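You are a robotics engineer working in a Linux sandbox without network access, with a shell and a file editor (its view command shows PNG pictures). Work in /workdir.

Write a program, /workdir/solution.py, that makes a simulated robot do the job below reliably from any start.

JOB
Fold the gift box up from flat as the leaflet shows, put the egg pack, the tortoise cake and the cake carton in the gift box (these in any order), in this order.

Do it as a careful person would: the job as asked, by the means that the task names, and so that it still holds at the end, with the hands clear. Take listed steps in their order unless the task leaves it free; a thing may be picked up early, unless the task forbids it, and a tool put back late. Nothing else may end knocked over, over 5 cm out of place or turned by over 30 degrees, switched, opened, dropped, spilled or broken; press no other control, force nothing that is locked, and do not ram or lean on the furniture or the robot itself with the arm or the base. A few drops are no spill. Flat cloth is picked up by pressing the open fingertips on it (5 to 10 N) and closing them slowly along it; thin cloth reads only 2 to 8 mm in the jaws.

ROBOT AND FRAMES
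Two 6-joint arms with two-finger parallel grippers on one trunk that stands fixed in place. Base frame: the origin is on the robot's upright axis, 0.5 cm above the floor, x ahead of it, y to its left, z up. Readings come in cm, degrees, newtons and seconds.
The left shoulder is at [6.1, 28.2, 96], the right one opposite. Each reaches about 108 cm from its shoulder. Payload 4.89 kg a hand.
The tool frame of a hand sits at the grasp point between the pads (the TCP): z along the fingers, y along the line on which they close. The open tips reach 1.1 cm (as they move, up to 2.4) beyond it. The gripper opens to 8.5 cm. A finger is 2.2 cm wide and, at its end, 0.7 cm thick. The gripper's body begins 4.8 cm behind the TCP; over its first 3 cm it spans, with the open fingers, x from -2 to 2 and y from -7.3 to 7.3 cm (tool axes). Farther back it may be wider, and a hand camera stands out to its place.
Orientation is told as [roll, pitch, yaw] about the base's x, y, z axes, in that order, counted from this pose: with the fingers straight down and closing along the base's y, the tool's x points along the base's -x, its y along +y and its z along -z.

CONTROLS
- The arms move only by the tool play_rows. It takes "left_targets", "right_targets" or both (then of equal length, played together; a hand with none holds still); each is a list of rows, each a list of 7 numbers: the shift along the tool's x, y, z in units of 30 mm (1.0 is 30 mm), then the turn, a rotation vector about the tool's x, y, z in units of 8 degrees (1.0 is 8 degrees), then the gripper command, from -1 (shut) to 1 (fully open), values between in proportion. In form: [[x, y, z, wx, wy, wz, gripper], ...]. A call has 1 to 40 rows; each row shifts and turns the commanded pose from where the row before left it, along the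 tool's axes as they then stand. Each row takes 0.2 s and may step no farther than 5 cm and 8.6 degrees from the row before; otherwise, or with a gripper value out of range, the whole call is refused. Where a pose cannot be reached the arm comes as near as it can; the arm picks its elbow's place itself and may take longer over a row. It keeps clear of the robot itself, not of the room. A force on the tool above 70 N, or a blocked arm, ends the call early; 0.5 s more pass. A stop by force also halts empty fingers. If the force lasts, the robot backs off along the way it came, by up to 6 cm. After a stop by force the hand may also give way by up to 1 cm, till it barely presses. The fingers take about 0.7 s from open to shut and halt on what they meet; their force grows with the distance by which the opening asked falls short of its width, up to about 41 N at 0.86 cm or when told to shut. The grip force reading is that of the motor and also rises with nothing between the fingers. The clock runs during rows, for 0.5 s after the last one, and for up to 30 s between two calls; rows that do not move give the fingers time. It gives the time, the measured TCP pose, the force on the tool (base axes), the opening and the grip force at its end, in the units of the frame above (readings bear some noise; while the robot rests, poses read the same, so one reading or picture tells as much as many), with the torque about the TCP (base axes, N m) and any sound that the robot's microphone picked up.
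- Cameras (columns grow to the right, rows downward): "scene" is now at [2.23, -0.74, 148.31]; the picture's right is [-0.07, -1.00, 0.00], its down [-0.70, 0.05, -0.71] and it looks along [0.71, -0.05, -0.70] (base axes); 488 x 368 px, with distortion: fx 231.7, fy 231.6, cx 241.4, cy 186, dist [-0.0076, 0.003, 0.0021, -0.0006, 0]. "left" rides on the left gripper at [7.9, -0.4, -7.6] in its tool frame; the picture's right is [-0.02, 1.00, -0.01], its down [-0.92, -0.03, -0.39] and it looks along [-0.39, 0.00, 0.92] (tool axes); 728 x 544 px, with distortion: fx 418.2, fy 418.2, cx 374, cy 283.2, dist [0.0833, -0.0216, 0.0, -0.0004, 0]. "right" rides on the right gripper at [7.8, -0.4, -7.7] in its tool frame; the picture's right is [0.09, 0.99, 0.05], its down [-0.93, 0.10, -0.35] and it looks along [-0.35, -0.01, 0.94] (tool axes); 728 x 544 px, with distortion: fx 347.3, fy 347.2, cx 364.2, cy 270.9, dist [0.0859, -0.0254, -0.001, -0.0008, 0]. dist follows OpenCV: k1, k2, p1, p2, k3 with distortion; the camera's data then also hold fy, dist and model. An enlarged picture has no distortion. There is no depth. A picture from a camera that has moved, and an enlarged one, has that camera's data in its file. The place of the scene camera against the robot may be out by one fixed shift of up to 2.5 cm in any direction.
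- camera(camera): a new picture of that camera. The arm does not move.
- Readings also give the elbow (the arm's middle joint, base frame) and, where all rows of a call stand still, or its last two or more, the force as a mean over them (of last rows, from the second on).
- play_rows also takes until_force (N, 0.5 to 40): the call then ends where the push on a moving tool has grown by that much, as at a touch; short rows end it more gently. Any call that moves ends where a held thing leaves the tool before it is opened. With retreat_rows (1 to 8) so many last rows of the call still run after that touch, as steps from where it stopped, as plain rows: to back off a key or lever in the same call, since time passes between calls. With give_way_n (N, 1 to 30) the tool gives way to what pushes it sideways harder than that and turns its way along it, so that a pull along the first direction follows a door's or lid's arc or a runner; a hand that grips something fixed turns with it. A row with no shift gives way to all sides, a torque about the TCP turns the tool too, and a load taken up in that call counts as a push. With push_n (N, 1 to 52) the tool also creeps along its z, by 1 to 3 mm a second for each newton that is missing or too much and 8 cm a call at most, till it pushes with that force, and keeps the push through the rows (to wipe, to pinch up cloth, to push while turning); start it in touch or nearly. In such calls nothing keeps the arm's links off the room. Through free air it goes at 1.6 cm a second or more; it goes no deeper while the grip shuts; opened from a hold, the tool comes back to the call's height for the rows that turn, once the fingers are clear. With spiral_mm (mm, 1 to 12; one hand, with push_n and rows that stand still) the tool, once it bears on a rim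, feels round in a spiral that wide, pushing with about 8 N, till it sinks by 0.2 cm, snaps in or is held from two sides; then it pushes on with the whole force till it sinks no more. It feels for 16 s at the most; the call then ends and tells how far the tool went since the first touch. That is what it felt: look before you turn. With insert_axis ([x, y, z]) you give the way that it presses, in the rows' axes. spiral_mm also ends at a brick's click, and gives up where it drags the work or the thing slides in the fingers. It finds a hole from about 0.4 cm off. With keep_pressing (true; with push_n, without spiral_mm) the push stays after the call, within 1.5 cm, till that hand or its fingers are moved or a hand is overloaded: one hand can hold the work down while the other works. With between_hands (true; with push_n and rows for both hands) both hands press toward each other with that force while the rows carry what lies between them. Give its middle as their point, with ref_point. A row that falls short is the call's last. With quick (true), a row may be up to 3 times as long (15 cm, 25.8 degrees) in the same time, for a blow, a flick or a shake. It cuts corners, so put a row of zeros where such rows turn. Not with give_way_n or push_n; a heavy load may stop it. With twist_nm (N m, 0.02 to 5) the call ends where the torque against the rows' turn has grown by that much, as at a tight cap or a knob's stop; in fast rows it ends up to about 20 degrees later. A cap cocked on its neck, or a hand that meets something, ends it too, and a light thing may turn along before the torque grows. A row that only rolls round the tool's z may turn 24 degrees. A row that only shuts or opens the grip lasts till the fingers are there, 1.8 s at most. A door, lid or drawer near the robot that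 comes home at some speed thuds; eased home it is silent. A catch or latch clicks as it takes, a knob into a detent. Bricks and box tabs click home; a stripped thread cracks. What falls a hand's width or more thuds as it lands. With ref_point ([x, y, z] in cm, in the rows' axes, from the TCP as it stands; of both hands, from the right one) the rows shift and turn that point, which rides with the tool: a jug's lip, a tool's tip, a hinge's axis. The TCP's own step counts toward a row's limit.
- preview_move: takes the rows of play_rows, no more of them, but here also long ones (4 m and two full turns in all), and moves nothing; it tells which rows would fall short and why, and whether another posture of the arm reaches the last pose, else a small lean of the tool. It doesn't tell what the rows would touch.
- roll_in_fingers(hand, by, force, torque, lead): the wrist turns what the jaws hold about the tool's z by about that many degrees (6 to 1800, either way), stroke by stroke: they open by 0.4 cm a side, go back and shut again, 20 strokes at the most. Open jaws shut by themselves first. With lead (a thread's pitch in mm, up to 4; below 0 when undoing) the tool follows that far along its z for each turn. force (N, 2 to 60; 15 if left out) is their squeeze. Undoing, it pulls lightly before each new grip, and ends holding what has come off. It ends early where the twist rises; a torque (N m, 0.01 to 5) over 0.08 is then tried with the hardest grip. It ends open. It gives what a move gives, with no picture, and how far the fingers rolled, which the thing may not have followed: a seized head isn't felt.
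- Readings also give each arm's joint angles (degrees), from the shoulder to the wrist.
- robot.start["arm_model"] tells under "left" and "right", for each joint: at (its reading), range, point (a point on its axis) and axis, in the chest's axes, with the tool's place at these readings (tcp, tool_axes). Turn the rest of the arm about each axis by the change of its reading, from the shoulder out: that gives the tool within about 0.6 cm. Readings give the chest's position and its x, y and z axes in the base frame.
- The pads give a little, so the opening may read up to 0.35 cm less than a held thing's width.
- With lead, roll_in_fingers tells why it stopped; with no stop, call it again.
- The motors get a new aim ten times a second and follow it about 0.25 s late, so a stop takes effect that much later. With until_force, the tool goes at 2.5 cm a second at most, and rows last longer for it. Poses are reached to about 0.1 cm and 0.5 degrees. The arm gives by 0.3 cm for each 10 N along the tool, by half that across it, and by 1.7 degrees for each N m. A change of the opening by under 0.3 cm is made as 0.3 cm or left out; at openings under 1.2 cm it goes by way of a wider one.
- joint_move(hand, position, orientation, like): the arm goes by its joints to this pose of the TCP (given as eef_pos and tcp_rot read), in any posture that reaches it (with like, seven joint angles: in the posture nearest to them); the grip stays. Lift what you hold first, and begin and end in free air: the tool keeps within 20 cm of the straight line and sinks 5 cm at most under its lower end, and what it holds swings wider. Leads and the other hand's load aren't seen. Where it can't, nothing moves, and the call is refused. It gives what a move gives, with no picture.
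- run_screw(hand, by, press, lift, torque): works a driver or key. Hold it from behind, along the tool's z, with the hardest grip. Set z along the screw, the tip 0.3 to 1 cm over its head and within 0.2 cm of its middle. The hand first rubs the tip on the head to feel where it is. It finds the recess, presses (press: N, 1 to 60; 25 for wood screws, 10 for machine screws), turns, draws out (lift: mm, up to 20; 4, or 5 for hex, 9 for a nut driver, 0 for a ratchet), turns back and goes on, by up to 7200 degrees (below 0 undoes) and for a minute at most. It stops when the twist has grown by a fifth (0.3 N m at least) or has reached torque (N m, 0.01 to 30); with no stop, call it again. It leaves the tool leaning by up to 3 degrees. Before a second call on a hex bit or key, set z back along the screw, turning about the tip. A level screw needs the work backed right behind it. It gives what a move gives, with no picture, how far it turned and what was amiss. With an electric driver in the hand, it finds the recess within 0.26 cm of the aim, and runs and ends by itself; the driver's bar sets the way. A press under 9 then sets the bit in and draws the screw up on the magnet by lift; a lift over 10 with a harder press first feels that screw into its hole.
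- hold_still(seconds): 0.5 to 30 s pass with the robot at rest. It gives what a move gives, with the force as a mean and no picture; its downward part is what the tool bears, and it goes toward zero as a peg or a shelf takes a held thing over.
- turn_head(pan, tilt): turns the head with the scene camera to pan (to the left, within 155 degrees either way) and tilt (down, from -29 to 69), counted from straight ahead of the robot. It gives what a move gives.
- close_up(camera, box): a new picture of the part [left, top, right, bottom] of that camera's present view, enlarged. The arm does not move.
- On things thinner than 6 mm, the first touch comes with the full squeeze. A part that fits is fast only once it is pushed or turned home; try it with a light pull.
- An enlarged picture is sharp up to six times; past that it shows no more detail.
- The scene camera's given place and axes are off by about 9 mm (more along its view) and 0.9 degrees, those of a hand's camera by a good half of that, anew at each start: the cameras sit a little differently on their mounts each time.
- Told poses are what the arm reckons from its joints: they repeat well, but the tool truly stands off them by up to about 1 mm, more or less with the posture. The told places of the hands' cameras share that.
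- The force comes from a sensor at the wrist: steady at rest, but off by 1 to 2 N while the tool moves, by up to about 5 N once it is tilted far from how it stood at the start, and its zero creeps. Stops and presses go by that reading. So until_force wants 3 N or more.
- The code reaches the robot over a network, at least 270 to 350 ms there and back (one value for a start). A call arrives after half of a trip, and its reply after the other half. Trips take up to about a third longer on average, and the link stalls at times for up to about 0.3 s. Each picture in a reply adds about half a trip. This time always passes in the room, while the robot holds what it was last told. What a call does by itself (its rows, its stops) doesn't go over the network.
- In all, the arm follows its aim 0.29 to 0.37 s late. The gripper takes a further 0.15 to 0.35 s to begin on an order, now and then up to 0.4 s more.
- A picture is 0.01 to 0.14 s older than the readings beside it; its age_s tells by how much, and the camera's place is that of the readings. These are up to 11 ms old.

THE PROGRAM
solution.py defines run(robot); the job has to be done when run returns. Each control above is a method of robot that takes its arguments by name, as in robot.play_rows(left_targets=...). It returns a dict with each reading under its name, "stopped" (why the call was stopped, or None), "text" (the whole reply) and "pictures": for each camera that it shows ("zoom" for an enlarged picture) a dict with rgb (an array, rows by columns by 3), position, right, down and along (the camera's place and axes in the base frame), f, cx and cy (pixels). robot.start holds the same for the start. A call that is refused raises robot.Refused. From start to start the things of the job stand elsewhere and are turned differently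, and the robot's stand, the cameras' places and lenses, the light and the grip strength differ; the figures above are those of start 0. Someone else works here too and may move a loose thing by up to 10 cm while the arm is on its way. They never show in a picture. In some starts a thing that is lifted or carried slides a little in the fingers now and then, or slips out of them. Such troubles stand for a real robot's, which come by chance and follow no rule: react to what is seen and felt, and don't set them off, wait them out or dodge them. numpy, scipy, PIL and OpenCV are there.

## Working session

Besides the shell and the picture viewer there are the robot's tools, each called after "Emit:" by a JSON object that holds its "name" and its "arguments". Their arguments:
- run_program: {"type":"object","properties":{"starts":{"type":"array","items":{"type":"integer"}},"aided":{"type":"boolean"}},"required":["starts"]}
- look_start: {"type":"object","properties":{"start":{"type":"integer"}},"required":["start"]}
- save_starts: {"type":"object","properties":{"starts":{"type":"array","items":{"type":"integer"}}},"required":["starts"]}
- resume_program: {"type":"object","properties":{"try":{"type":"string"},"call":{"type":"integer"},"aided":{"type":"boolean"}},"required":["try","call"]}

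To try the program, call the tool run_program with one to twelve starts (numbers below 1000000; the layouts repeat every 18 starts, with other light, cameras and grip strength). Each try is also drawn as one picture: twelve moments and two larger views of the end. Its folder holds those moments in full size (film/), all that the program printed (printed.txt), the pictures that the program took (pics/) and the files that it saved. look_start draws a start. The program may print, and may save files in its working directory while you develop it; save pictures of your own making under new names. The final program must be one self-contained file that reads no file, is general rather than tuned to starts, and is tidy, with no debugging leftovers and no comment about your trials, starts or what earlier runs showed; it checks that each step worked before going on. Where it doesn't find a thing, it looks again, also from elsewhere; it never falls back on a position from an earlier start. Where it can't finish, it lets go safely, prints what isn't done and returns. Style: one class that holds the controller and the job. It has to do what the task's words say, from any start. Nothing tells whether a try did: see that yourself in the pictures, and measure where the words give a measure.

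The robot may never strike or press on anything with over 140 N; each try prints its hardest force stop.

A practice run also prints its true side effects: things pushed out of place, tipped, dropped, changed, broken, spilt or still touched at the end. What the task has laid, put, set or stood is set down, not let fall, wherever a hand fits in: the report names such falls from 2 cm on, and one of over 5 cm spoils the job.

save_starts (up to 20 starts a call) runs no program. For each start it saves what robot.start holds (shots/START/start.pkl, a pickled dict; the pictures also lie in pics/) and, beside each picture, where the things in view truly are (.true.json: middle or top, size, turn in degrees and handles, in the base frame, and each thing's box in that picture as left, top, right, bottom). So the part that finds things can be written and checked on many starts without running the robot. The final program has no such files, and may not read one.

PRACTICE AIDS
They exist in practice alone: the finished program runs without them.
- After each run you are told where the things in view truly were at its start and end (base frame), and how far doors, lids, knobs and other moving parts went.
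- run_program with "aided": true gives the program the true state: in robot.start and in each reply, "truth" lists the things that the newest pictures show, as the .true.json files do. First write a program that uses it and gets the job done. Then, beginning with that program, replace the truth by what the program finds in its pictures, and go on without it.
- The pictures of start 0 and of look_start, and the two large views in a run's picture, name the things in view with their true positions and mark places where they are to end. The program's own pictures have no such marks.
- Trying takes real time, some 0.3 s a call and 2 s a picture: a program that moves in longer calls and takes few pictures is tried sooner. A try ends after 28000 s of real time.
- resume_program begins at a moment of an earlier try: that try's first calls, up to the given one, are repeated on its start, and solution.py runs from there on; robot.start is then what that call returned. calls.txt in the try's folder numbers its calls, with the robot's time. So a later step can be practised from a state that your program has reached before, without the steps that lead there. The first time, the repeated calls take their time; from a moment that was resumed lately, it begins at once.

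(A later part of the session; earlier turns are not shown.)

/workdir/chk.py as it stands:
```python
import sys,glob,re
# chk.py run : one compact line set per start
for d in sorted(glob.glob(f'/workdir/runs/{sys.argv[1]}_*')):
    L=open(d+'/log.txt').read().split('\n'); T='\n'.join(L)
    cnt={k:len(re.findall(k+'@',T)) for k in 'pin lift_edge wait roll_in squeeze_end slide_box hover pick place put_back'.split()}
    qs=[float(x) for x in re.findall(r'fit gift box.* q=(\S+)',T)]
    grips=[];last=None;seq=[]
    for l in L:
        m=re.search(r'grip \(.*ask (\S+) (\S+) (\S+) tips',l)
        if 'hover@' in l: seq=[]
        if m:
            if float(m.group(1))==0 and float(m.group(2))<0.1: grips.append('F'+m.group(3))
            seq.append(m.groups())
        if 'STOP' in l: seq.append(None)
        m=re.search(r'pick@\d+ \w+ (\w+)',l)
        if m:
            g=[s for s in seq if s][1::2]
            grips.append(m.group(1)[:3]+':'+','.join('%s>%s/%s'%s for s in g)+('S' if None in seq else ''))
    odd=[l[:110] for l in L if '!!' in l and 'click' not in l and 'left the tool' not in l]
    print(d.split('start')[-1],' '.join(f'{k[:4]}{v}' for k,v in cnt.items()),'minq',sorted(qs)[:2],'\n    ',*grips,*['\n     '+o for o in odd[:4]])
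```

Emit:
{"name": "run_program", "arguments": {"starts": [1813,1814,1815,2702,2705,2708,2711,2714], "aided": true}}

```text
start 1813: the program ran to its end; ended at 665 s after 296 calls; force stops 0; side effects: none; picture: runs/060_start1813/film.png
truly, at the start (base frame, cm): gift box middle [60.8, -18.4, 73.4], turned -98.0 degrees; egg pack middle [77.3, 17.0, 76.6], turned 92.0 degrees; gift box inside top [61.2, -18.5, 73.5], turned -98.0 degrees; tortoise cake middle [65.4, 18.5, 75.0], turned 178.0 degrees; cake carton middle [57.3, 19.6, 75.5], turned -83.0 degrees; gift box front wall middle [51.9, -17.1, 73.4], turned to 0.0 degrees (shut 90.0, open 0.0); sweets tray middle [66.6, 18.0, 74.0], turned -92.0 degrees; gift box left front ear middle [53.8, -5.1, 73.4], turned to 0.0 degrees (shut 90.0, open 0.0); gift box right front ear middle [50.3, -29.2, 73.4], turned to 0.0 degrees (shut 90.0, open 0.0); gift box left outer wall middle [62.6, -6.3, 73.4], turned to 0.0 degrees (shut 90.0, open 0.0); gift box right outer wall middle [59.0, -30.5, 73.4], turned to 0.0 degrees (shut 90.0, open 0.0); gift box left wall top middle [63.0, -3.5, 73.4], turned to 0.0 degrees (shut 90.0, open 0.0); gift box back wall middle [69.7, -19.7, 73.4], turned to 0.0 degrees (shut 90.0, open 0.0); gift box right wall top middle [58.6, -33.3, 73.4], turned to 0.0 degrees (shut 90.0, open 0.0); gift box left inner wall middle [63.4, -0.8, 73.4], turned to 0.0 degrees (shut 90.0, open 0.0); gift box right inner wall middle [58.2, -36.0, 73.4], turned to 0.0 degrees (shut 90.0, open 0.0)
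truly, at the end (base frame, cm): gift box middle [61.5, -19.7, 73.4], turned -98.0 degrees; egg pack middle [62.3, -13.5, 76.4], turned 172.0 degrees; gift box inside top [61.9, -19.8, 73.5], turned -98.0 degrees; tortoise cake middle [60.9, -19.6, 74.7], turned -178.0 degrees; cake carton middle [60.6, -25.9, 75.3], turned -8.0 degrees; gift box right wall top middle [60.1, -29.0, 78.6], turned to 88.7 degrees (shut 90.0, open 0.0); gift box left wall top middle [62.8, -10.4, 78.6], turned to 88.9 degrees (shut 90.0, open 0.0); gift box back wall middle [67.8, -20.6, 76.0], turned to 88.9 degrees (shut 90.0, open 0.0); gift box front wall middle [55.1, -18.8, 76.0], turned to 88.9 degrees (shut 90.0, open 0.0); gift box right inner wall middle [60.2, -28.7, 76.1], turned to 90.5 degrees (shut 90.0, open 0.0); gift box left inner wall middle [62.7, -10.7, 76.1], turned to 90.3 degrees (shut 90.0, open 0.0); gift box right outer wall middle [60.1, -29.2, 76.0], turned to 89.5 degrees (shut 90.0, open 0.0); gift box left outer wall middle [62.8, -10.2, 76.0], turned to 89.5 degrees (shut 90.0, open 0.0); gift box right back ear middle [63.7, -29.5, 75.9], turned to 89.6 degrees (shut 90.0, open 0.0); gift box right front ear middle [56.6, -28.5, 75.9], turned to 89.6 degrees (shut 90.0, open 0.0); gift box left back ear middle [66.3, -11.0, 75.9], turned to 89.6 degrees (shut 90.0, open 0.0)
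truly, parts that move: gift box front wall turns from 90 (shut) to 0 (open) degrees: 0 at the start, 0 to 150.7 on the way, 88.9 at the end; gift box left front ear turns from 90 (shut) to 0 (open) degrees: 0 at the start, -31.1 to 145 on the way, 89.6 at the end; gift box right front ear turns from 90 (shut) to 0 (open) degrees: 0 at the start, -31.1 to 145.5 on the way, 89.6 at the end; gift box left outer wall turns from 90 (shut) to 0 (open) degrees: 0 at the start, 0 to 90.5 on the way, 89.5 at the end; gift box right outer wall turns from 90 (shut) to 0 (open) degrees: 0 at the start, 0 to 91.1 on the way, 89.5 at the end; gift box left wall top turns from 90 (shut) to 0 (open) degrees: 0 at the start, 0 to 103.7 on the way, 88.9 at the end; gift box back wall turns from 90 (shut) to 0 (open) degrees: 0 at the start, 0 to 152.6 on the way, 88.9 at the end; gift box right wall top turns from 90 (shut) to 0 (open) degrees: 0 at the start, 0 to 103.2 on the way, 88.7 at the end

start 1814: the program ran to its end; ended at 626 s after 284 calls; force stops 0; side effects: none; picture: runs/060_start1814/film.png
truly, at the start (base frame, cm): gift box middle [45.5, -13.2, 73.2], turned -87.0 degrees; egg pack middle [51.8, 21.6, 76.2], turned 121.0 degrees; gift box inside top [45.9, -13.2, 73.3], turned -87.0 degrees; tortoise cake middle [42.9, 22.1, 74.9], turned -36.0 degrees; cake carton middle [34.1, 20.7, 75.3], turned 17.0 degrees; gift box right back ear middle [54.9, -24.9, 73.2], turned to 0.0 degrees (shut 90.0, open 0.0); gift box right outer wall middle [46.1, -25.4, 73.2], turned to 0.0 degrees (shut 90.0, open 0.0); gift box right wall top middle [46.3, -28.2, 73.2], turned to 0.0 degrees (shut 90.0, open 0.0); gift box back wall middle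 [54.4, -12.7, 73.2], turned to 0.0 degrees (shut 90.0, open 0.0); gift box right inner wall middle [46.4, -31.0, 73.2], turned to 0.0 degrees (shut 90.0, open 0.0); gift box right front ear middle [37.3, -25.8, 73.2], turned to 0.0 degrees (shut 90.0, open 0.0); teal toddler t-shirt middle [87.2, 43.0, 76.4], its own corners (two of the hem, then the upper outer ends) [[81.1, 41.9, 73.3], [86.5, 42.4, 73.3], [91.6, 33.2, 73.2], [81.2, 49.5, 73.2]], the middle of its top edge [96.4, 42.6, 73.6], 20% lying open; gift box front wall middle [36.5, -13.7, 73.2], turned to 0.0 degrees (shut 90.0, open 0.0); gift box leaflet middle [79.0, -7.7, 86.4], turned -83.0 degrees; sweets tray middle [43.4, 21.2, 73.8], turned -81.0 degrees; gift box left back ear middle [53.6, -0.6, 73.2], turned to 0.0 degrees (shut 90.0, open 0.0)
truly, at the end (base frame, cm): gift box middle [46.4, -14.8, 73.2], turned -86.0 degrees; egg pack middle [46.3, -8.8, 76.0], turned -176.0 degrees; gift box inside top [46.8, -14.8, 73.3], turned -86.0 degrees; tortoise cake middle [46.4, -15.2, 74.7], turned -36.0 degrees; cake carton middle [46.9, -21.4, 75.1], turned 3.0 degrees; gift box right wall top middle [47.0, -24.2, 78.4], turned to 89.6 degrees (shut 90.0, open 0.0); gift box left wall top middle [45.8, -5.4, 78.4], turned to 89.5 degrees (shut 90.0, open 0.0); gift box back wall middle [52.8, -14.4, 75.8], turned to 88.9 degrees (shut 90.0, open 0.0); gift box front wall middle [40.0, -15.2, 75.8], turned to 88.9 degrees (shut 90.0, open 0.0); gift box right inner wall middle [46.9, -23.9, 75.9], turned to 89.8 degrees (shut 90.0, open 0.0); gift box right outer wall middle [47.0, -24.4, 75.8], turned to 89.5 degrees (shut 90.0, open 0.0); gift box left inner wall middle [45.8, -5.7, 75.9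], turned to 89.7 degrees (shut 90.0, open 0.0); gift box right front ear middle [43.4, -24.4, 75.7], turned to 89.6 degrees (shut 90.0, open 0.0); gift box left outer wall middle [45.8, -5.2, 75.8], turned to 89.5 degrees (shut 90.0, open 0.0); gift box left back ear middle [49.4, -5.2, 75.7], turned to 89.6 degrees (shut 90.0, open 0.0); gift box left front ear middle [42.2, -5.7, 75.7], turned to 89.6 degrees (shut 90.0, open 0.0)
truly, parts that move: gift box right back ear turns from 90 (shut) to 0 (open) degrees: 0 at the start, -35.2 to 143.8 on the way, 89.6 at the end; gift box right outer wall turns from 90 (shut) to 0 (open) degrees: 0 at the start, 0 to 91.2 on the way, 89.5 at the end; gift box right wall top turns from 90 (shut) to 0 (open) degrees: 0 at the start, 0 to 103.1 on the way, 89.6 at the end; gift box back wall turns from 90 (shut) to 0 (open) degrees: 0 at the start, 0 to 151.6 on the way, 88.9 at the end; gift box right inner wall turns from 90 (shut) to 0 (open) degrees: 0 at the start, 0 to 106.3 on the way, 89.8 at the end; gift box right front ear turns from 90 (shut) to 0 (open) degrees: 0 at the start, -29.7 to 144.4 on the way, 89.6 at the end; gift box front wall turns from 90 (shut) to 0 (open) degrees: 0 at the start, 0 to 150.4 on the way, 88.9 at the end; gift box left back ear turns from 90 (shut) to 0 (open) degrees: 0 at the start, -35.2 to 144.1 on the way, 89.6 at the end

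start 1815: the program ran to its end; ended at 722 s after 309 calls; force stops 0; side effects: none; picture: runs/060_start1815/film.png
truly, at the start (base frame, cm): gift box middle [42.2, -35.9, 73.9], turned -101.0 degrees; egg pack middle [58.1, -1.6, 77.1], turned -75.0 degrees; gift box inside top [42.6, -36.0, 74.0], turned -101.0 degrees; tortoise cake middle [48.8, -2.8, 75.5], turned 159.0 degrees; cake carton middle [39.3, -5.0, 76.0], turned 84.0 degrees; sweets tray middle [49.0, -3.8, 74.4], turned -81.0 degrees; gift box left inner wall middle [45.5, -18.4, 73.9], turned to 0.0 degrees (shut 90.0, open 0.0); gift box left wall top middle [45.0, -21.1, 73.9], turned to 0.0 degrees (shut 90.0, open 0.0); gift box left back ear middle [53.1, -25.6, 73.9], turned to 0.0 degrees (shut 90.0, open 0.0); gift box right back ear middle [48.5, -49.5, 73.9], turned to 0.0 degrees (shut 90.0, open 0.0); gift box right outer wall middle [39.9, -47.9, 73.9], turned to 0.0 degrees (shut 90.0, open 0.0); gift box left outer wall middle [44.5, -23.9, 73.9], turned to 0.0 degrees (shut 90.0, open 0.0); gift box right wall top middle [39.4, -50.7, 73.9], turned to 0.0 degrees (shut 90.0, open 0.0); gift box back wall middle [51.0, -37.6, 73.9], turned to 0.0 degrees (shut 90.0, open 0.0); gift box right inner wall middle [38.8, -53.4, 73.9], turned to 0.0 degrees (shut 90.0, open 0.0); gift box right front ear middle [31.3, -46.2, 73.9], turned to 0.0 degrees (shut 90.0, open 0.0)
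truly, at the end (base frame, cm): gift box middle [52.4, -31.2, 73.8], turned -101.0 degrees; egg pack middle [53.9, -25.6, 76.9], turned -16.0 degrees; gift box inside top [52.8, -31.3, 73.9], turned -101.0 degrees; tortoise cake middle [51.7, -31.4, 75.3], turned 158.0 degrees; cake carton middle [51.3, -37.4, 75.7], turned 170.0 degrees; gift box right wall top middle [50.7, -40.4, 79.1], turned to 88.6 degrees (shut 90.0, open 0.0); gift box left wall top middle [54.1, -22.0, 79.1], turned to 89.0 degrees (shut 90.0, open 0.0); gift box back wall middle [58.7, -32.4, 76.5], turned to 89.5 degrees (shut 90.0, open 0.0); gift box front wall middle [46.1, -30.0, 76.5], turned to 89.4 degrees (shut 90.0, open 0.0); gift box right inner wall middle [50.7, -40.1, 76.5], turned to 90.6 degrees (shut 90.0, open 0.0); gift box right outer wall middle [50.6, -40.6, 76.5], turned to 89.5 degrees (shut 90.0, open 0.0); gift box left inner wall middle [54.1, -22.3, 76.5], turned to 90.3 degrees (shut 90.0, open 0.0); gift box right back ear middle [54.2, -41.1, 76.3], turned to 89.6 degrees (shut 90.0, open 0.0); gift box right front ear middle [47.2, -39.7, 76.3], turned to 89.6 degrees (shut 90.0, open 0.0); gift box left outer wall middle [54.2, -21.8, 76.5], turned to 89.5 degrees (shut 90.0, open 0.0); gift box left back ear middle [57.6, -22.7, 76.3], turned to 89.6 degrees (shut 90.0, open 0.0)
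truly, parts that move: gift box left inner wall turns from 90 (shut) to 0 (open) degrees: 0 at the start, -0.6 to 106.2 on the way, 90.3 at the end; gift box left wall top turns from 90 (shut) to 0 (open) degrees: 0 at the start, 0 to 103.6 on the way, 89 at the end; gift box left back ear turns from 90 (shut) to 0 (open) degrees: 0 at the start, -42.6 to 144.2 on the way, 89.6 at the end; gift box right back ear turns from 90 (shut) to 0 (open) degrees: 0 at the start, -42.6 to 144.9 on the way, 89.6 at the end; gift box right outer wall turns from 90 (shut) to 0 (open) degrees: 0 at the start, 0 to 90.9 on the way, 89.5 at the end; gift box left outer wall turns from 90 (shut) to 0 (open) degrees: 0 at the start, 0 to 90.5 on the way, 89.5 at the end; gift box right wall top turns from 90 (shut) to 0 (open) degrees: 0 at the start, 0 to 103 on the way, 88.6 at the end; gift box back wall turns from 90 (shut) to 0 (open) degrees: 0 at the start, 0 to 153.2 on the way, 89.5 at the end

start 2702: the program ran to its end; ended at 669 s after 282 calls; force stops 0; side effects: none; picture: runs/060_start2702/film.png
truly, at the start (base frame, cm): gift box middle [79.9, -20.3, 73.6], turned -57.0 degrees; egg pack middle [71.8, 16.9, 76.7], turned 118.0 degrees; gift box inside top [80.2, -20.1, 73.7], turned -57.0 degrees; tortoise cake middle [63.0, 15.4, 75.2], turned -174.0 degrees; cake carton middle [55.3, 13.4, 75.9], turned 113.0 degrees; gift box front wall middle [72.4, -25.3, 73.6], turned to 0.0 degrees (shut 90.0, open 0.0); gift box right front ear middle [79.2, -35.3, 73.6], turned to 0.0 degrees (shut 90.0, open 0.0); gift box left front ear middle [65.8, -15.1, 73.6], turned to 0.0 degrees (shut 90.0, open 0.0); gift box right outer wall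 middle [86.6, -30.5, 73.6], turned to 0.0 degrees (shut 90.0, open 0.0); gift box left outer wall middle [73.2, -10.2, 73.6], turned to 0.0 degrees (shut 90.0, open 0.0); gift box right wall top middle [88.2, -32.9, 73.6], turned to 0.0 degrees (shut 90.0, open 0.0); gift box left wall top middle [71.6, -7.8, 73.6], turned to 0.0 degrees (shut 90.0, open 0.0); gift box right inner wall middle [89.7, -35.2, 73.6], turned to 0.0 degrees (shut 90.0, open 0.0); sweets tray middle [63.0, 14.2, 74.2], turned -80.0 degrees; gift box left inner wall middle [70.1, -5.5, 73.6], turned to 0.0 degrees (shut 90.0, open 0.0); gift box back wall middle [87.4, -15.4, 73.6], turned to 0.0 degrees (shut 90.0, open 0.0)
truly, at the end (base frame, cm): gift box middle [70.4, -19.0, 73.6], turned -57.0 degrees; egg pack middle [67.5, -13.6, 76.5], turned -147.0 degrees; gift box inside top [70.8, -18.8, 73.7], turned -57.0 degrees; tortoise cake middle [70.3, -18.7, 74.9], turned -174.0 degrees; cake carton middle [73.6, -24.1, 75.6], turned -147.0 degrees; gift box left wall top middle [65.3, -11.1, 78.8], turned to 88.9 degrees (shut 90.0, open 0.0); gift box right wall top middle [75.5, -26.8, 78.8], turned to 89.0 degrees (shut 90.0, open 0.0); gift box back wall middle [75.8, -15.5, 76.2], turned to 89.4 degrees (shut 90.0, open 0.0); gift box front wall middle [65.1, -22.5, 76.2], turned to 89.5 degrees (shut 90.0, open 0.0); gift box left inner wall middle [65.4, -11.4, 76.3], turned to 90.3 degrees (shut 90.0, open 0.0); gift box left outer wall middle [65.2, -10.9, 76.2], turned to 89.5 degrees (shut 90.0, open 0.0); gift box right inner wall middle [75.4, -26.6, 76.3], turned to 90.2 degrees (shut 90.0, open 0.0); gift box right outer wall middle [75.7, -27.0, 76.2], turned to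 89.5 degrees (shut 90.0, open 0.0); gift box left back ear middle [68.3, -9.2, 76.1], turned to 89.6 degrees (shut 90.0, open 0.0); gift box left front ear middle [62.3, -13.1, 76.1], turned to 89.6 degrees (shut 90.0, open 0.0); gift box right front ear middle [72.6, -28.8, 76.1], turned to 89.6 degrees (shut 90.0, open 0.0)
truly, parts that move: gift box front wall turns from 90 (shut) to 0 (open) degrees: 0 at the start, 0 to 152 on the way, 89.5 at the end; gift box right front ear turns from 90 (shut) to 0 (open) degrees: 0 at the start, -37.3 to 143.8 on the way, 89.6 at the end; gift box left front ear turns from 90 (shut) to 0 (open) degrees: 0 at the start, -37.3 to 144.9 on the way, 89.6 at the end; gift box right outer wall turns from 90 (shut) to 0 (open) degrees: 0 at the start, 0 to 91.1 on the way, 89.5 at the end; gift box left outer wall turns from 90 (shut) to 0 (open) degrees: 0 at the start, 0 to 90.5 on the way, 89.5 at the end; gift box right wall top turns from 90 (shut) to 0 (open) degrees: 0 at the start, 0 to 101.9 on the way, 89 at the end; gift box left wall top turns from 90 (shut) to 0 (open) degrees: 0 at the start, 0 to 101.9 on the way, 88.9 at the end; gift box right inner wall turns from 90 (shut) to 0 (open) degrees: 0 at the start, 0 to 107.2 on the way, 90.2 at the end

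start 2705: the program ran to its end; ended at 650 s after 284 calls; force stops 0; side effects: none; picture: runs/060_start2705/film.png
truly, at the start (base frame, cm): gift box middle [48.5, -25.5, 73.9], turned -105.0 degrees; egg pack middle [68.9, 3.5, 77.1], turned 77.0 degrees; gift box inside top [48.9, -25.6, 74.0], turned -105.0 degrees; tortoise cake middle [61.4, 5.1, 75.5], turned -75.0 degrees; cake carton middle [53.9, 6.7, 76.1], turned 73.0 degrees; gift box back wall middle [57.1, -27.8, 73.9], turned to 0.0 degrees (shut 90.0, open 0.0); gift box right back ear middle [53.9, -39.5, 73.9], turned to 0.0 degrees (shut 90.0, open 0.0); gift box right outer wall middle [45.4, -37.3, 73.9], turned to 0.0 degrees (shut 90.0, open 0.0); gift box right wall top middle [44.7, -40.0, 73.9], turned to 0.0 degrees (shut 90.0, open 0.0); gift box leaflet middle [81.1, -33.7, 87.1], turned -99.0 degrees; gift box right inner wall middle [43.9, -42.7, 73.9], turned to 0.0 degrees (shut 90.0, open 0.0); gift box left back ear middle [60.1, -16.0, 73.9], turned to 0.0 degrees (shut 90.0, open 0.0); gift box right front ear middle [36.9, -35.0, 73.9], turned to 0.0 degrees (shut 90.0, open 0.0); gift box front wall middle [39.8, -23.2, 73.9], turned to 0.0 degrees (shut 90.0, open 0.0); gift box left outer wall middle [51.6, -13.7, 73.9], turned to 0.0 degrees (shut 90.0, open 0.0); gift box left wall top middle [52.3, -10.9, 73.9], turned to 0.0 degrees (shut 90.0, open 0.0)
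truly, at the end (base frame, cm): gift box middle [48.8, -26.7, 73.9], turned -105.0 degrees; egg pack middle [50.6, -20.7, 76.9], turned 162.0 degrees; gift box inside top [49.2, -26.8, 74.0], turned -105.0 degrees; tortoise cake middle [48.8, -26.5, 75.3], turned -77.0 degrees; cake carton middle [46.9, -32.8, 75.9], turned 165.0 degrees; gift box left wall top middle [51.2, -17.7, 79.1], turned to 89.3 degrees (shut 90.0, open 0.0); gift box right wall top middle [46.4, -35.8, 79.1], turned to 89.2 degrees (shut 90.0, open 0.0); gift box back wall middle [55.0, -28.3, 76.5], turned to 89.4 degrees (shut 90.0, open 0.0); gift box front wall middle [42.7, -25.1, 76.5], turned to 89.4 degrees (shut 90.0, open 0.0); gift box left inner wall middle [51.1, -17.9, 76.6], turned to 89.9 degrees (shut 90.0, open 0.0); gift box right inner wall middle [46.5, -35.5, 76.6], turned to 90.3 degrees (shut 90.0, open 0.0); gift box left outer wall middle [51.3, -17.4, 76.5], turned to 89.5 degrees (shut 90.0, open 0.0); gift box right outer wall middle [46.4, -36.0, 76.5], turned to 89.5 degrees (shut 90.0, open 0.0); gift box left back ear middle [54.7, -18.6, 76.4], turned to 89.6 degrees (shut 90.0, open 0.0); gift box right back ear middle [49.9, -36.7, 76.4], turned to 89.6 degrees (shut 90.0, open 0.0); gift box left front ear middle [47.8, -16.8, 76.4], turned to 89.6 degrees (shut 90.0, open 0.0)
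truly, parts that move: gift box back wall turns from 90 (shut) to 0 (open) degrees: 0 at the start, 0 to 151.5 on the way, 89.4 at the end; gift box right back ear turns from 90 (shut) to 0 (open) degrees: 0 at the start, -34.6 to 145.5 on the way, 89.6 at the end; gift box right outer wall turns from 90 (shut) to 0 (open) degrees: 0 at the start, 0 to 91 on the way, 89.5 at the end; gift box right wall top turns from 90 (shut) to 0 (open) degrees: 0 at the start, 0 to 103.1 on the way, 89.2 at the end; gift box right inner wall turns from 90 (shut) to 0 (open) degrees: 0 at the start, -0.6 to 106.8 on the way, 90.3 at the end; gift box left back ear turns from 90 (shut) to 0 (open) degrees: 0 at the start, -34.6 to 144.8 on the way, 89.6 at the end; gift box right front ear turns from 90 (shut) to 0 (open) degrees: 0 at the start, -36.6 to 143 on the way, 89.6 at the end; gift box front wall turns from 90 (shut) to 0 (open) degrees: 0 at the start, 0 to 151.8 on the way, 89.4 at the end

start 2708: the program ran to its end; ended at 628 s after 276 calls; force stops 0; side effects: none; picture: runs/060_start2708/film.png
truly, at the start (base frame, cm): gift box middle [55.9, -11.0, 74.8], turned -77.0 degrees; egg pack middle [61.2, 25.7, 77.9], turned 100.0 degrees; gift box inside top [56.3, -10.9, 74.9], turned -77.0 degrees; tortoise cake middle [53.2, 26.2, 76.4], turned -82.0 degrees; cake carton middle [44.1, 25.6, 77.1], turned 154.0 degrees; sweets tray middle [52.4, 26.0, 75.4], turned -86.0 degrees; gift box front wall middle [47.2, -12.9, 74.8], turned to 0.0 degrees (shut 90.0, open 0.0); gift box back wall middle [64.7, -9.0, 74.8], turned to 0.0 degrees (shut 90.0, open 0.0); gift box left outer wall middle [53.2, 0.9, 74.8], turned to 0.0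 degrees (shut 90.0, open 0.0); gift box left wall top middle [52.6, 3.7, 74.8], turned to 0.0 degrees (shut 90.0, open 0.0); gift box left front ear middle [44.6, -1.0, 74.8], turned to 0.0 degrees (shut 90.0, open 0.0); gift box left back ear middle [61.8, 2.8, 74.8], turned to 0.0 degrees (shut 90.0, open 0.0); gift box right outer wall middle [58.6, -22.9, 74.8], turned to 0.0 degrees (shut 90.0, open 0.0); gift box left inner wall middle [52.0, 6.4, 74.8], turned to 0.0 degrees (shut 90.0, open 0.0); gift box right front ear middle [50.0, -24.7, 74.8], turned to 0.0 degrees (shut 90.0, open 0.0); gift box right back ear middle [67.2, -20.9, 74.8], turned to 0.0 degrees (shut 90.0, open 0.0)
truly, at the end (base frame, cm): gift box middle [56.9, -12.1, 74.8], turned -77.0 degrees; egg pack middle [55.9, -5.8, 77.7], turned -166.0 degrees; gift box inside top [57.3, -12.0, 74.9], turned -77.0 degrees; tortoise cake middle [56.9, -12.0, 76.2], turned -85.0 degrees; cake carton middle [58.3, -18.3, 76.9], turned -167.0 degrees; gift box right wall top middle [59.1, -21.2, 80.1], turned to 88.7 degrees (shut 90.0, open 0.0); gift box left wall top middle [54.8, -3.0, 80.1], turned to 89.4 degrees (shut 90.0, open 0.0); gift box back wall middle [63.2, -10.6, 77.5], turned to 89.4 degrees (shut 90.0, open 0.0); gift box front wall middle [50.7, -13.6, 77.5], turned to 89.4 degrees (shut 90.0, open 0.0); gift box right inner wall middle [59.1, -20.9, 77.5], turned to 90.5 degrees (shut 90.0, open 0.0); gift box left inner wall middle [54.8, -3.2, 77.5], turned to 89.8 degrees (shut 90.0, open 0.0); gift box right outer wall middle [59.2, -21.4, 77.5], turned to 89.5 degrees (shut 90.0, open 0.0); gift box left outer wall middle [54.7, -2.7, 77.5], turned to 89.5 degrees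 (shut 90.0, open 0.0); gift box left back ear middle [58.3, -2.2, 77.3], turned to 89.6 degrees (shut 90.0, open 0.0); gift box right front ear middle [55.6, -22.0, 77.3], turned to 89.6 degrees (shut 90.0, open 0.0); gift box left front ear middle [51.3, -3.8, 77.3], turned to 89.6 degrees (shut 90.0, open 0.0)
truly, parts that move: gift box front wall turns from 90 (shut) to 0 (open) degrees: 0 at the start, 0 to 152.2 on the way, 89.4 at the end; gift box back wall turns from 90 (shut) to 0 (open) degrees: 0 at the start, 0 to 150.9 on the way, 89.4 at the end; gift box left outer wall turns from 90 (shut) to 0 (open) degrees: 0 at the start, 0 to 90.5 on the way, 89.5 at the end; gift box left wall top turns from 90 (shut) to 0 (open) degrees: 0 at the start, 0 to 102.4 on the way, 89.4 at the end; gift box left front ear turns from 90 (shut) to 0 (open) degrees: 0 at the start, -38.1 to 143.9 on the way, 89.6 at the end; gift box left back ear turns from 90 (shut) to 0 (open) degrees: 0 at the start, -32 to 143.7 on the way, 89.6 at the end; gift box right outer wall turns from 90 (shut) to 0 (open) degrees: 0 at the start, 0 to 91.1 on the way, 89.5 at the end; gift box left inner wall turns from 90 (shut) to 0 (open) degrees: 0 at the start, -0.6 to 107.7 on the way, 89.8 at the end

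start 2711: the program ran to its end; ended at 687 s after 312 calls; force stops 0; side effects: month kueh broken; picture: runs/060_start2711/film.png
truly, at the start (base frame, cm): gift box middle [52.1, -17.8, 73.8], turned -95.0 degrees; egg pack middle [67.0, 17.7, 76.7], turned 90.0 degrees; gift box inside top [52.5, -17.8, 73.9], turned -95.0 degrees; tortoise cake middle [59.2, 16.6, 75.3], turned 105.0 degrees; cake carton middle [50.1, 15.9, 76.1], turned -77.0 degrees; gift box leaflet middle [84.0, -22.7, 87.0], turned -104.0 degrees; gift box right back ear middle [59.7, -30.7, 73.8], turned to 0.0 degrees (shut 90.0, open 0.0); gift box back wall middle [61.0, -18.6, 73.8], turned to 0.0 degrees (shut 90.0, open 0.0); gift box right outer wall middle [50.9, -29.9, 73.8], turned to 0.0 degrees (shut 90.0, open 0.0); gift box right wall top middle [50.7, -32.7, 73.8], turned to 0.0 degrees (shut 90.0, open 0.0); gift box right inner wall middle [50.4, -35.5, 73.8], turned to 0.0 degrees (shut 90.0, open 0.0); sweets tray middle [58.1, 16.7, 74.4], turned -80.0 degrees; gift box right front ear middle [42.2, -29.0, 73.8], turned to 0.0 degrees (shut 90.0, open 0.0); gift box left back ear middle [62.0, -6.5, 73.8], turned to 0.0 degrees (shut 90.0, open 0.0); gift box front wall middle [43.2, -16.9, 73.8], turned to 0.0 degrees (shut 90.0, open 0.0); gift box left outer wall middle [53.3, -5.6, 73.8], turned to 0.0 degrees (shut 90.0, open 0.0)
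truly, at the end (base frame, cm): gift box middle [52.7, -18.7, 73.8], turned -95.0 degrees; egg pack middle [52.8, -12.5, 76.5], turned 176.0 degrees; gift box inside top [53.1, -18.8, 73.9], turned -95.0 degrees; tortoise cake middle [52.7, -19.0, 75.2], turned 99.0 degrees; cake carton middle [52.0, -25.3, 75.9], turned -5.0 degrees; gift box right wall top middle [51.9, -28.1, 79.0], turned to 88.5 degrees (shut 90.0, open 0.0); gift box left wall top middle [53.5, -9.4, 79.0], turned to 89.0 degrees (shut 90.0, open 0.0); gift box front wall middle [46.4, -18.2, 76.4], turned to 89.4 degrees (shut 90.0, open 0.0); gift box back wall middle [59.1, -19.3, 76.4], turned to 89.4 degrees (shut 90.0, open 0.0); gift box right inner wall middle [51.9, -27.8, 76.5], turned to 90.7 degrees (shut 90.0, open 0.0); gift box right outer wall middle [51.9, -28.3, 76.5], turned to 89.5 degrees (shut 90.0, open 0.0); gift box left inner wall middle [53.5, -9.7, 76.5], turned to 90.2 degrees (shut 90.0, open 0.0); gift box left outer wall middle [53.6, -9.2, 76.5], turned to 89.5 degrees (shut 90.0, open 0.0); gift box right front ear middle [48.4, -27.7, 76.3], turned to 89.6 degrees (shut 90.0, open 0.0); gift box right back ear middle [55.5, -28.4, 76.3], turned to 89.6 degrees (shut 90.0, open 0.0); gift box left front ear middle [50.0, -9.1, 76.3], turned to 89.6 degrees (shut 90.0, open 0.0)
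truly, parts that move: gift box right back ear turns from 90 (shut) to 0 (open) degrees: 0 at the start, -46.2 to 144.7 on the way, 89.6 at the end; gift box back wall turns from 90 (shut) to 0 (open) degrees: 0 at the start, 0 to 154 on the way, 89.4 at the end; gift box right outer wall turns from 90 (shut) to 0 (open) degrees: 0 at the start, 0 to 90.8 on the way, 89.5 at the end; gift box right wall top turns from 90 (shut) to 0 (open) degrees: 0 at the start, 0 to 101.2 on the way, 88.5 at the end; gift box right inner wall turns from 90 (shut) to 0 (open) degrees: 0 at the start, 0 to 105.7 on the way, 90.7 at the end; gift box right front ear turns from 90 (shut) to 0 (open) degrees: 0 at the start, -36.7 to 144.1 on the way, 89.6 at the end; gift box left back ear turns from 90 (shut) to 0 (open) degrees: 0 at the start, -46.2 to 144.7 on the way, 89.6 at the end; gift box front wall turns from 90 (shut) to 0 (open) degrees: 0 at the start, 0 to 151.8 on the way, 89.4 at the end

start 2714: the program ran to its end; ended at 608 s after 275 calls; force stops 0; side effects: none; picture: runs/060_start2714/film.png
truly, at the start (base frame, cm): gift box middle [45.5, -13.2, 73.2], turned -87.0 degrees; egg pack middle [51.8, 21.6, 76.2], turned 121.0 degrees; gift box inside top [45.9, -13.2, 73.3], turned -87.0 degrees; tortoise cake middle [42.9, 22.1, 74.9], turned -36.0 degrees; cake carton middle [34.1, 20.7, 75.3], turned 17.0 degrees; gift box right back ear middle [54.9, -24.9, 73.2], turned to 0.0 degrees (shut 90.0, open 0.0); gift box back wall middle [54.4, -12.7, 73.2], turned to 0.0 degrees (shut 90.0, open 0.0); gift box right outer wall middle [46.1, -25.4, 73.2], turned to 0.0 degrees (shut 90.0, open 0.0); teal toddler t-shirt middle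 [87.2, 43.0, 76.4], its own corners (two of the hem, then the upper outer ends) [[81.1, 41.9, 73.3], [86.5, 42.4, 73.3], [91.6, 33.2, 73.2], [81.2, 49.5, 73.2]], the middle of its top edge [96.4, 42.6, 73.6], 20% lying open; gift box right wall top middle [46.3, -28.2, 73.2], turned to 0.0 degrees (shut 90.0, open 0.0); gift box right inner wall middle [46.4, -31.0, 73.2], turned to 0.0 degrees (shut 90.0, open 0.0); gift box right front ear middle [37.3, -25.8, 73.2], turned to 0.0 degrees (shut 90.0, open 0.0); gift box leaflet middle [79.0, -7.7, 86.4], turned -83.0 degrees; gift box front wall middle [36.5, -13.7, 73.2], turned to 0.0 degrees (shut 90.0, open 0.0); gift box left back ear middle [53.6, -0.6, 73.2], turned to 0.0 degrees (shut 90.0, open 0.0); gift box left outer wall middle [44.8, -1.0, 73.2], turned to 0.0 degrees (shut 90.0, open 0.0)
truly, at the end (base frame, cm): gift box middle [45.9, -14.4, 73.2], turned -88.0 degrees; egg pack middle [46.0, -8.1, 76.0], turned -177.0 degrees; gift box inside top [46.3, -14.4, 73.3], turned -88.0 degrees; tortoise cake middle [45.8, -14.5, 74.7], turned -36.0 degrees; cake carton middle [46.4, -21.0, 75.1], turned 3.0 degrees; gift box right wall top middle [46.3, -23.8, 78.4], turned to 89.6 degrees (shut 90.0, open 0.0); gift box left wall top middle [45.5, -5.0, 78.4], turned to 88.7 degrees (shut 90.0, open 0.0); gift box back wall middle [52.3, -14.1, 75.8], turned to 88.9 degrees (shut 90.0, open 0.0); gift box front wall middle [39.5, -14.7, 75.8], turned to 88.9 degrees (shut 90.0, open 0.0); gift box right inner wall middle [46.3, -23.5, 75.9], turned to 89.6 degrees (shut 90.0, open 0.0); gift box right outer wall middle [46.3, -24.0, 75.8], turned to 89.5 degrees (shut 90.0, open 0.0); gift box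 left inner wall middle [45.5, -5.3, 75.9], turned to 90.5 degrees (shut 90.0, open 0.0); gift box right back ear middle [49.9, -23.6, 75.7], turned to 89.6 degrees (shut 90.0, open 0.0); gift box right front ear middle [42.7, -23.9, 75.7], turned to 89.6 degrees (shut 90.0, open 0.0); gift box left outer wall middle [45.5, -4.8, 75.8], turned to 89.5 degrees (shut 90.0, open 0.0); gift box left back ear middle [49.1, -4.9, 75.7], turned to 89.6 degrees (shut 90.0, open 0.0)
truly, parts that move: gift box right back ear turns from 90 (shut) to 0 (open) degrees: 0 at the start, -35.2 to 144 on the way, 89.6 at the end; gift box back wall turns from 90 (shut) to 0 (open) degrees: 0 at the start, 0 to 151.6 on the way, 88.9 at the end; gift box right outer wall turns from 90 (shut) to 0 (open) degrees: 0 at the start, 0 to 90.9 on the way, 89.5 at the end; gift box right wall top turns from 90 (shut) to 0 (open) degrees: 0 at the start, 0 to 100.9 on the way, 89.6 at the end; gift box right inner wall turns from 90 (shut) to 0 (open) degrees: 0 at the start, 0 to 107.2 on the way, 89.6 at the end; gift box right front ear turns from 90 (shut) to 0 (open) degrees: 0 at the start, -42.9 to 143.9 on the way, 89.6 at the end; gift box front wall turns from 90 (shut) to 0 (open) degrees: 0 at the start, 0 to 153.2 on the way, 88.9 at the end; gift box left back ear turns from 90 (shut) to 0 (open) degrees: 0 at the start, -35.2 to 145.3 on the way, 89.6 at the end
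```

```bash
cd /workdir && python3 chk.py 060
```

```text
1813 pin8 lift7 wait8 roll2 sque2 slid0 hove4 pick4 plac3 put_0 minq [0.64, 0.64] 
     F26.9 cak:4.52>4.84/15.3 egg:4.56>4.84/15.3 tor:4.71>4.72/0.0,4.41>4.45/0.0,4.11>4.13/0.1 tor:4.76>4.72/3.6
1814 pin8 lift7 wait8 roll2 sque2 slid0 hove3 pick3 plac3 put_0 minq [0.58, 0.65] 
     F33.5 cak:4.11>4.44/13.3 egg:4.67>4.96/12.4 tor:4.93>4.99/2.2
1815 pin8 lift6 wait8 roll2 sque2 slid3 hove4 pick4 plac3 put_0 minq [0.58, 0.64] 
     F23.6 cak:4.05>4.47/13.4 egg:4.85>5.12/8.0 tor:4.20>4.2/0.1,3.90>3.92/0.1,3.60>3.6/0.0 tor:4.24>4.35/2.3
2702 pin8 lift6 wait8 roll2 sque2 slid2 hove3 pick3 plac3 put_0 minq [0.64, 0.64] 
     F14.9 cak:4.53>5.21/12.4 egg:4.32>4.97/11.6 tor:4.29>4.51/4.4 
       3    8 !! left hand out of reach, approached as far as the arm can row 11 (row 11: joint 3 at its end (1 is 
2705 pin8 lift6 wait8 roll2 sque2 slid0 hove4 pick4 plac3 put_0 minq [0.63, 0.64] 
     F29.1 cak:4.65>4.91/9.3 egg:4.44>4.67/8.4 tor:4.10>4.11/0.0,3.80>3.84/0.0,3.50>3.52/0.2 tor:4.07>3.72/20.6S 
     108  272 !! off right travel aim (12.0,-0.0,17.0) by (-0.0,-0.0,0.6) F (-1,1,-0)
2708 pin8 lift7 wait8 roll2 sque2 slid0 hove3 pick3 plac3 put_0 minq [0.64, 0.65] 
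     F20.5 cak:4.57>4.92/12.4 egg:3.98>4.32/13.7 tor:4.42>4.6/3.9
2711 pin8 lift6 wait8 roll2 sque2 slid0 hove5 pick5 plac5 put_1 minq [0.56, 0.58] 
     F27.8 cak:4.23>4.52/8.1 egg:4.45>4.91/15.9 tor:4.37>4.28/28.1 tor:4.18>4.28/9.7 tor:4.09>4.25/2.4
2714 pin8 lift6 wait8 roll2 sque2 slid0 hove3 pick3 plac3 put_0 minq [0.65, 0.7] 
     F27.3 cak:4.02>4.49/15.6 egg:4.57>4.97/15.7 tor:4.91>5.04/2.7 
     111  266 !! off right travel aim (12.0,0.0,17.0) by (-0.1,0.1,0.6) F (-0,1,0)
```

```bash
cd /workdir && ls && cat build.sh lg.sh chk.py ed.py && wc -l src/*
```

```text
__pycache__
build.sh
chk.py
col.py
col2.py
dev
ds.py
e1.py
e2.py
e3.py
e4.py
ed.py
final_v1.py
grid.py
kin.py
lg.sh
m1.py
mk.sh
ov.py
pics
runs
shots
solution.py
src
src_034
src_044
src_046
src_050
start0
summ.py
summ2.py
t1.py
t2.py
t3.py
t4.py
t5.py
t6.py
t7.py
t8.py
tv.py
v1.py
v2.py
v3.py
v4.py
#!/bin/bash
# build.sh [dbg] [extra file]
cd /workdir; cat src/[a-f]_*.py > solution.py
[ "$1" = dbg ] && cat src/z_dbg.py $2 >> solution.py
python3 -m py_compile solution.py && python3 -m pyflakes solution.py 2>/dev/null; wc -l solution.py
#!/bin/bash
# lg.sh [run prefix]
d=$(ls -d /workdir/runs/${1}* | tail -1); cut -c1-230 $d/log.txt | sed -E 's/(BW|FW|[LR][BF]E)=8[3-9] ?//g'
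import sys,glob,re
# chk.py run : one compact line set per start
for d in sorted(glob.glob(f'/workdir/runs/{sys.argv[1]}_*')):
    L=open(d+'/log.txt').read().split('\n'); T='\n'.join(L)
    cnt={k:len(re.findall(k+'@',T)) for k in 'pin lift_edge wait roll_in squeeze_end slide_box hover pick place put_back'.split()}
    qs=[float(x) for x in re.findall(r'fit gift box.* q=(\S+)',T)]
    grips=[];last=None;seq=[]
    for l in L:
        m=re.search(r'grip \(.*ask (\S+) (\S+) (\S+) tips',l)
        if 'hover@' in l: seq=[]
        if m:
            if float(m.group(1))==0 and float(m.group(2))<0.1: grips.append('F'+m.group(3))
            seq.append(m.groups())
        if 'STOP' in l: seq.append(None)
        m=re.search(r'pick@\d+ \w+ (\w+)',l)
        if m:
            g=[s for s in seq if s][1::2]
            grips.append(m.group(1)[:3]+':'+','.join('%s>%s/%s'%s for s in g)+('S' if None in seq else ''))
    odd=[l[:110] for l in L if '!!' in l and 'click' not in l and 'left the tool' not in l]
    print(d.split('start')[-1],' '.join(f'{k[:4]}{v}' for k,v in cnt.items()),'minq',sorted(qs)[:2],'\n    ',*grips,*['\n     '+o for o in odd[:4]])
import glob
def R(a,b):
    hits=[(f,open(f).read()) for f in sorted(glob.glob('/workdir/src/*.py'))]
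    hits=[(f,s) for f,s in hits if a in s]
    assert len(hits)==1 and hits[0][1].count(a)==1,(a,[(f,s.count(a)) for f,s in hits])
    open(hits[0][0],'w').write(hits[0][1].replace(a,b))
  138 src/a_head.py
   96 src/b_init.py
  122 src/c_motion.py
  131 src/d_vision.py
  362 src/e_fold.py
  223 src/f_pack.py
   62 src/z_dbg.py
 1134 total
```

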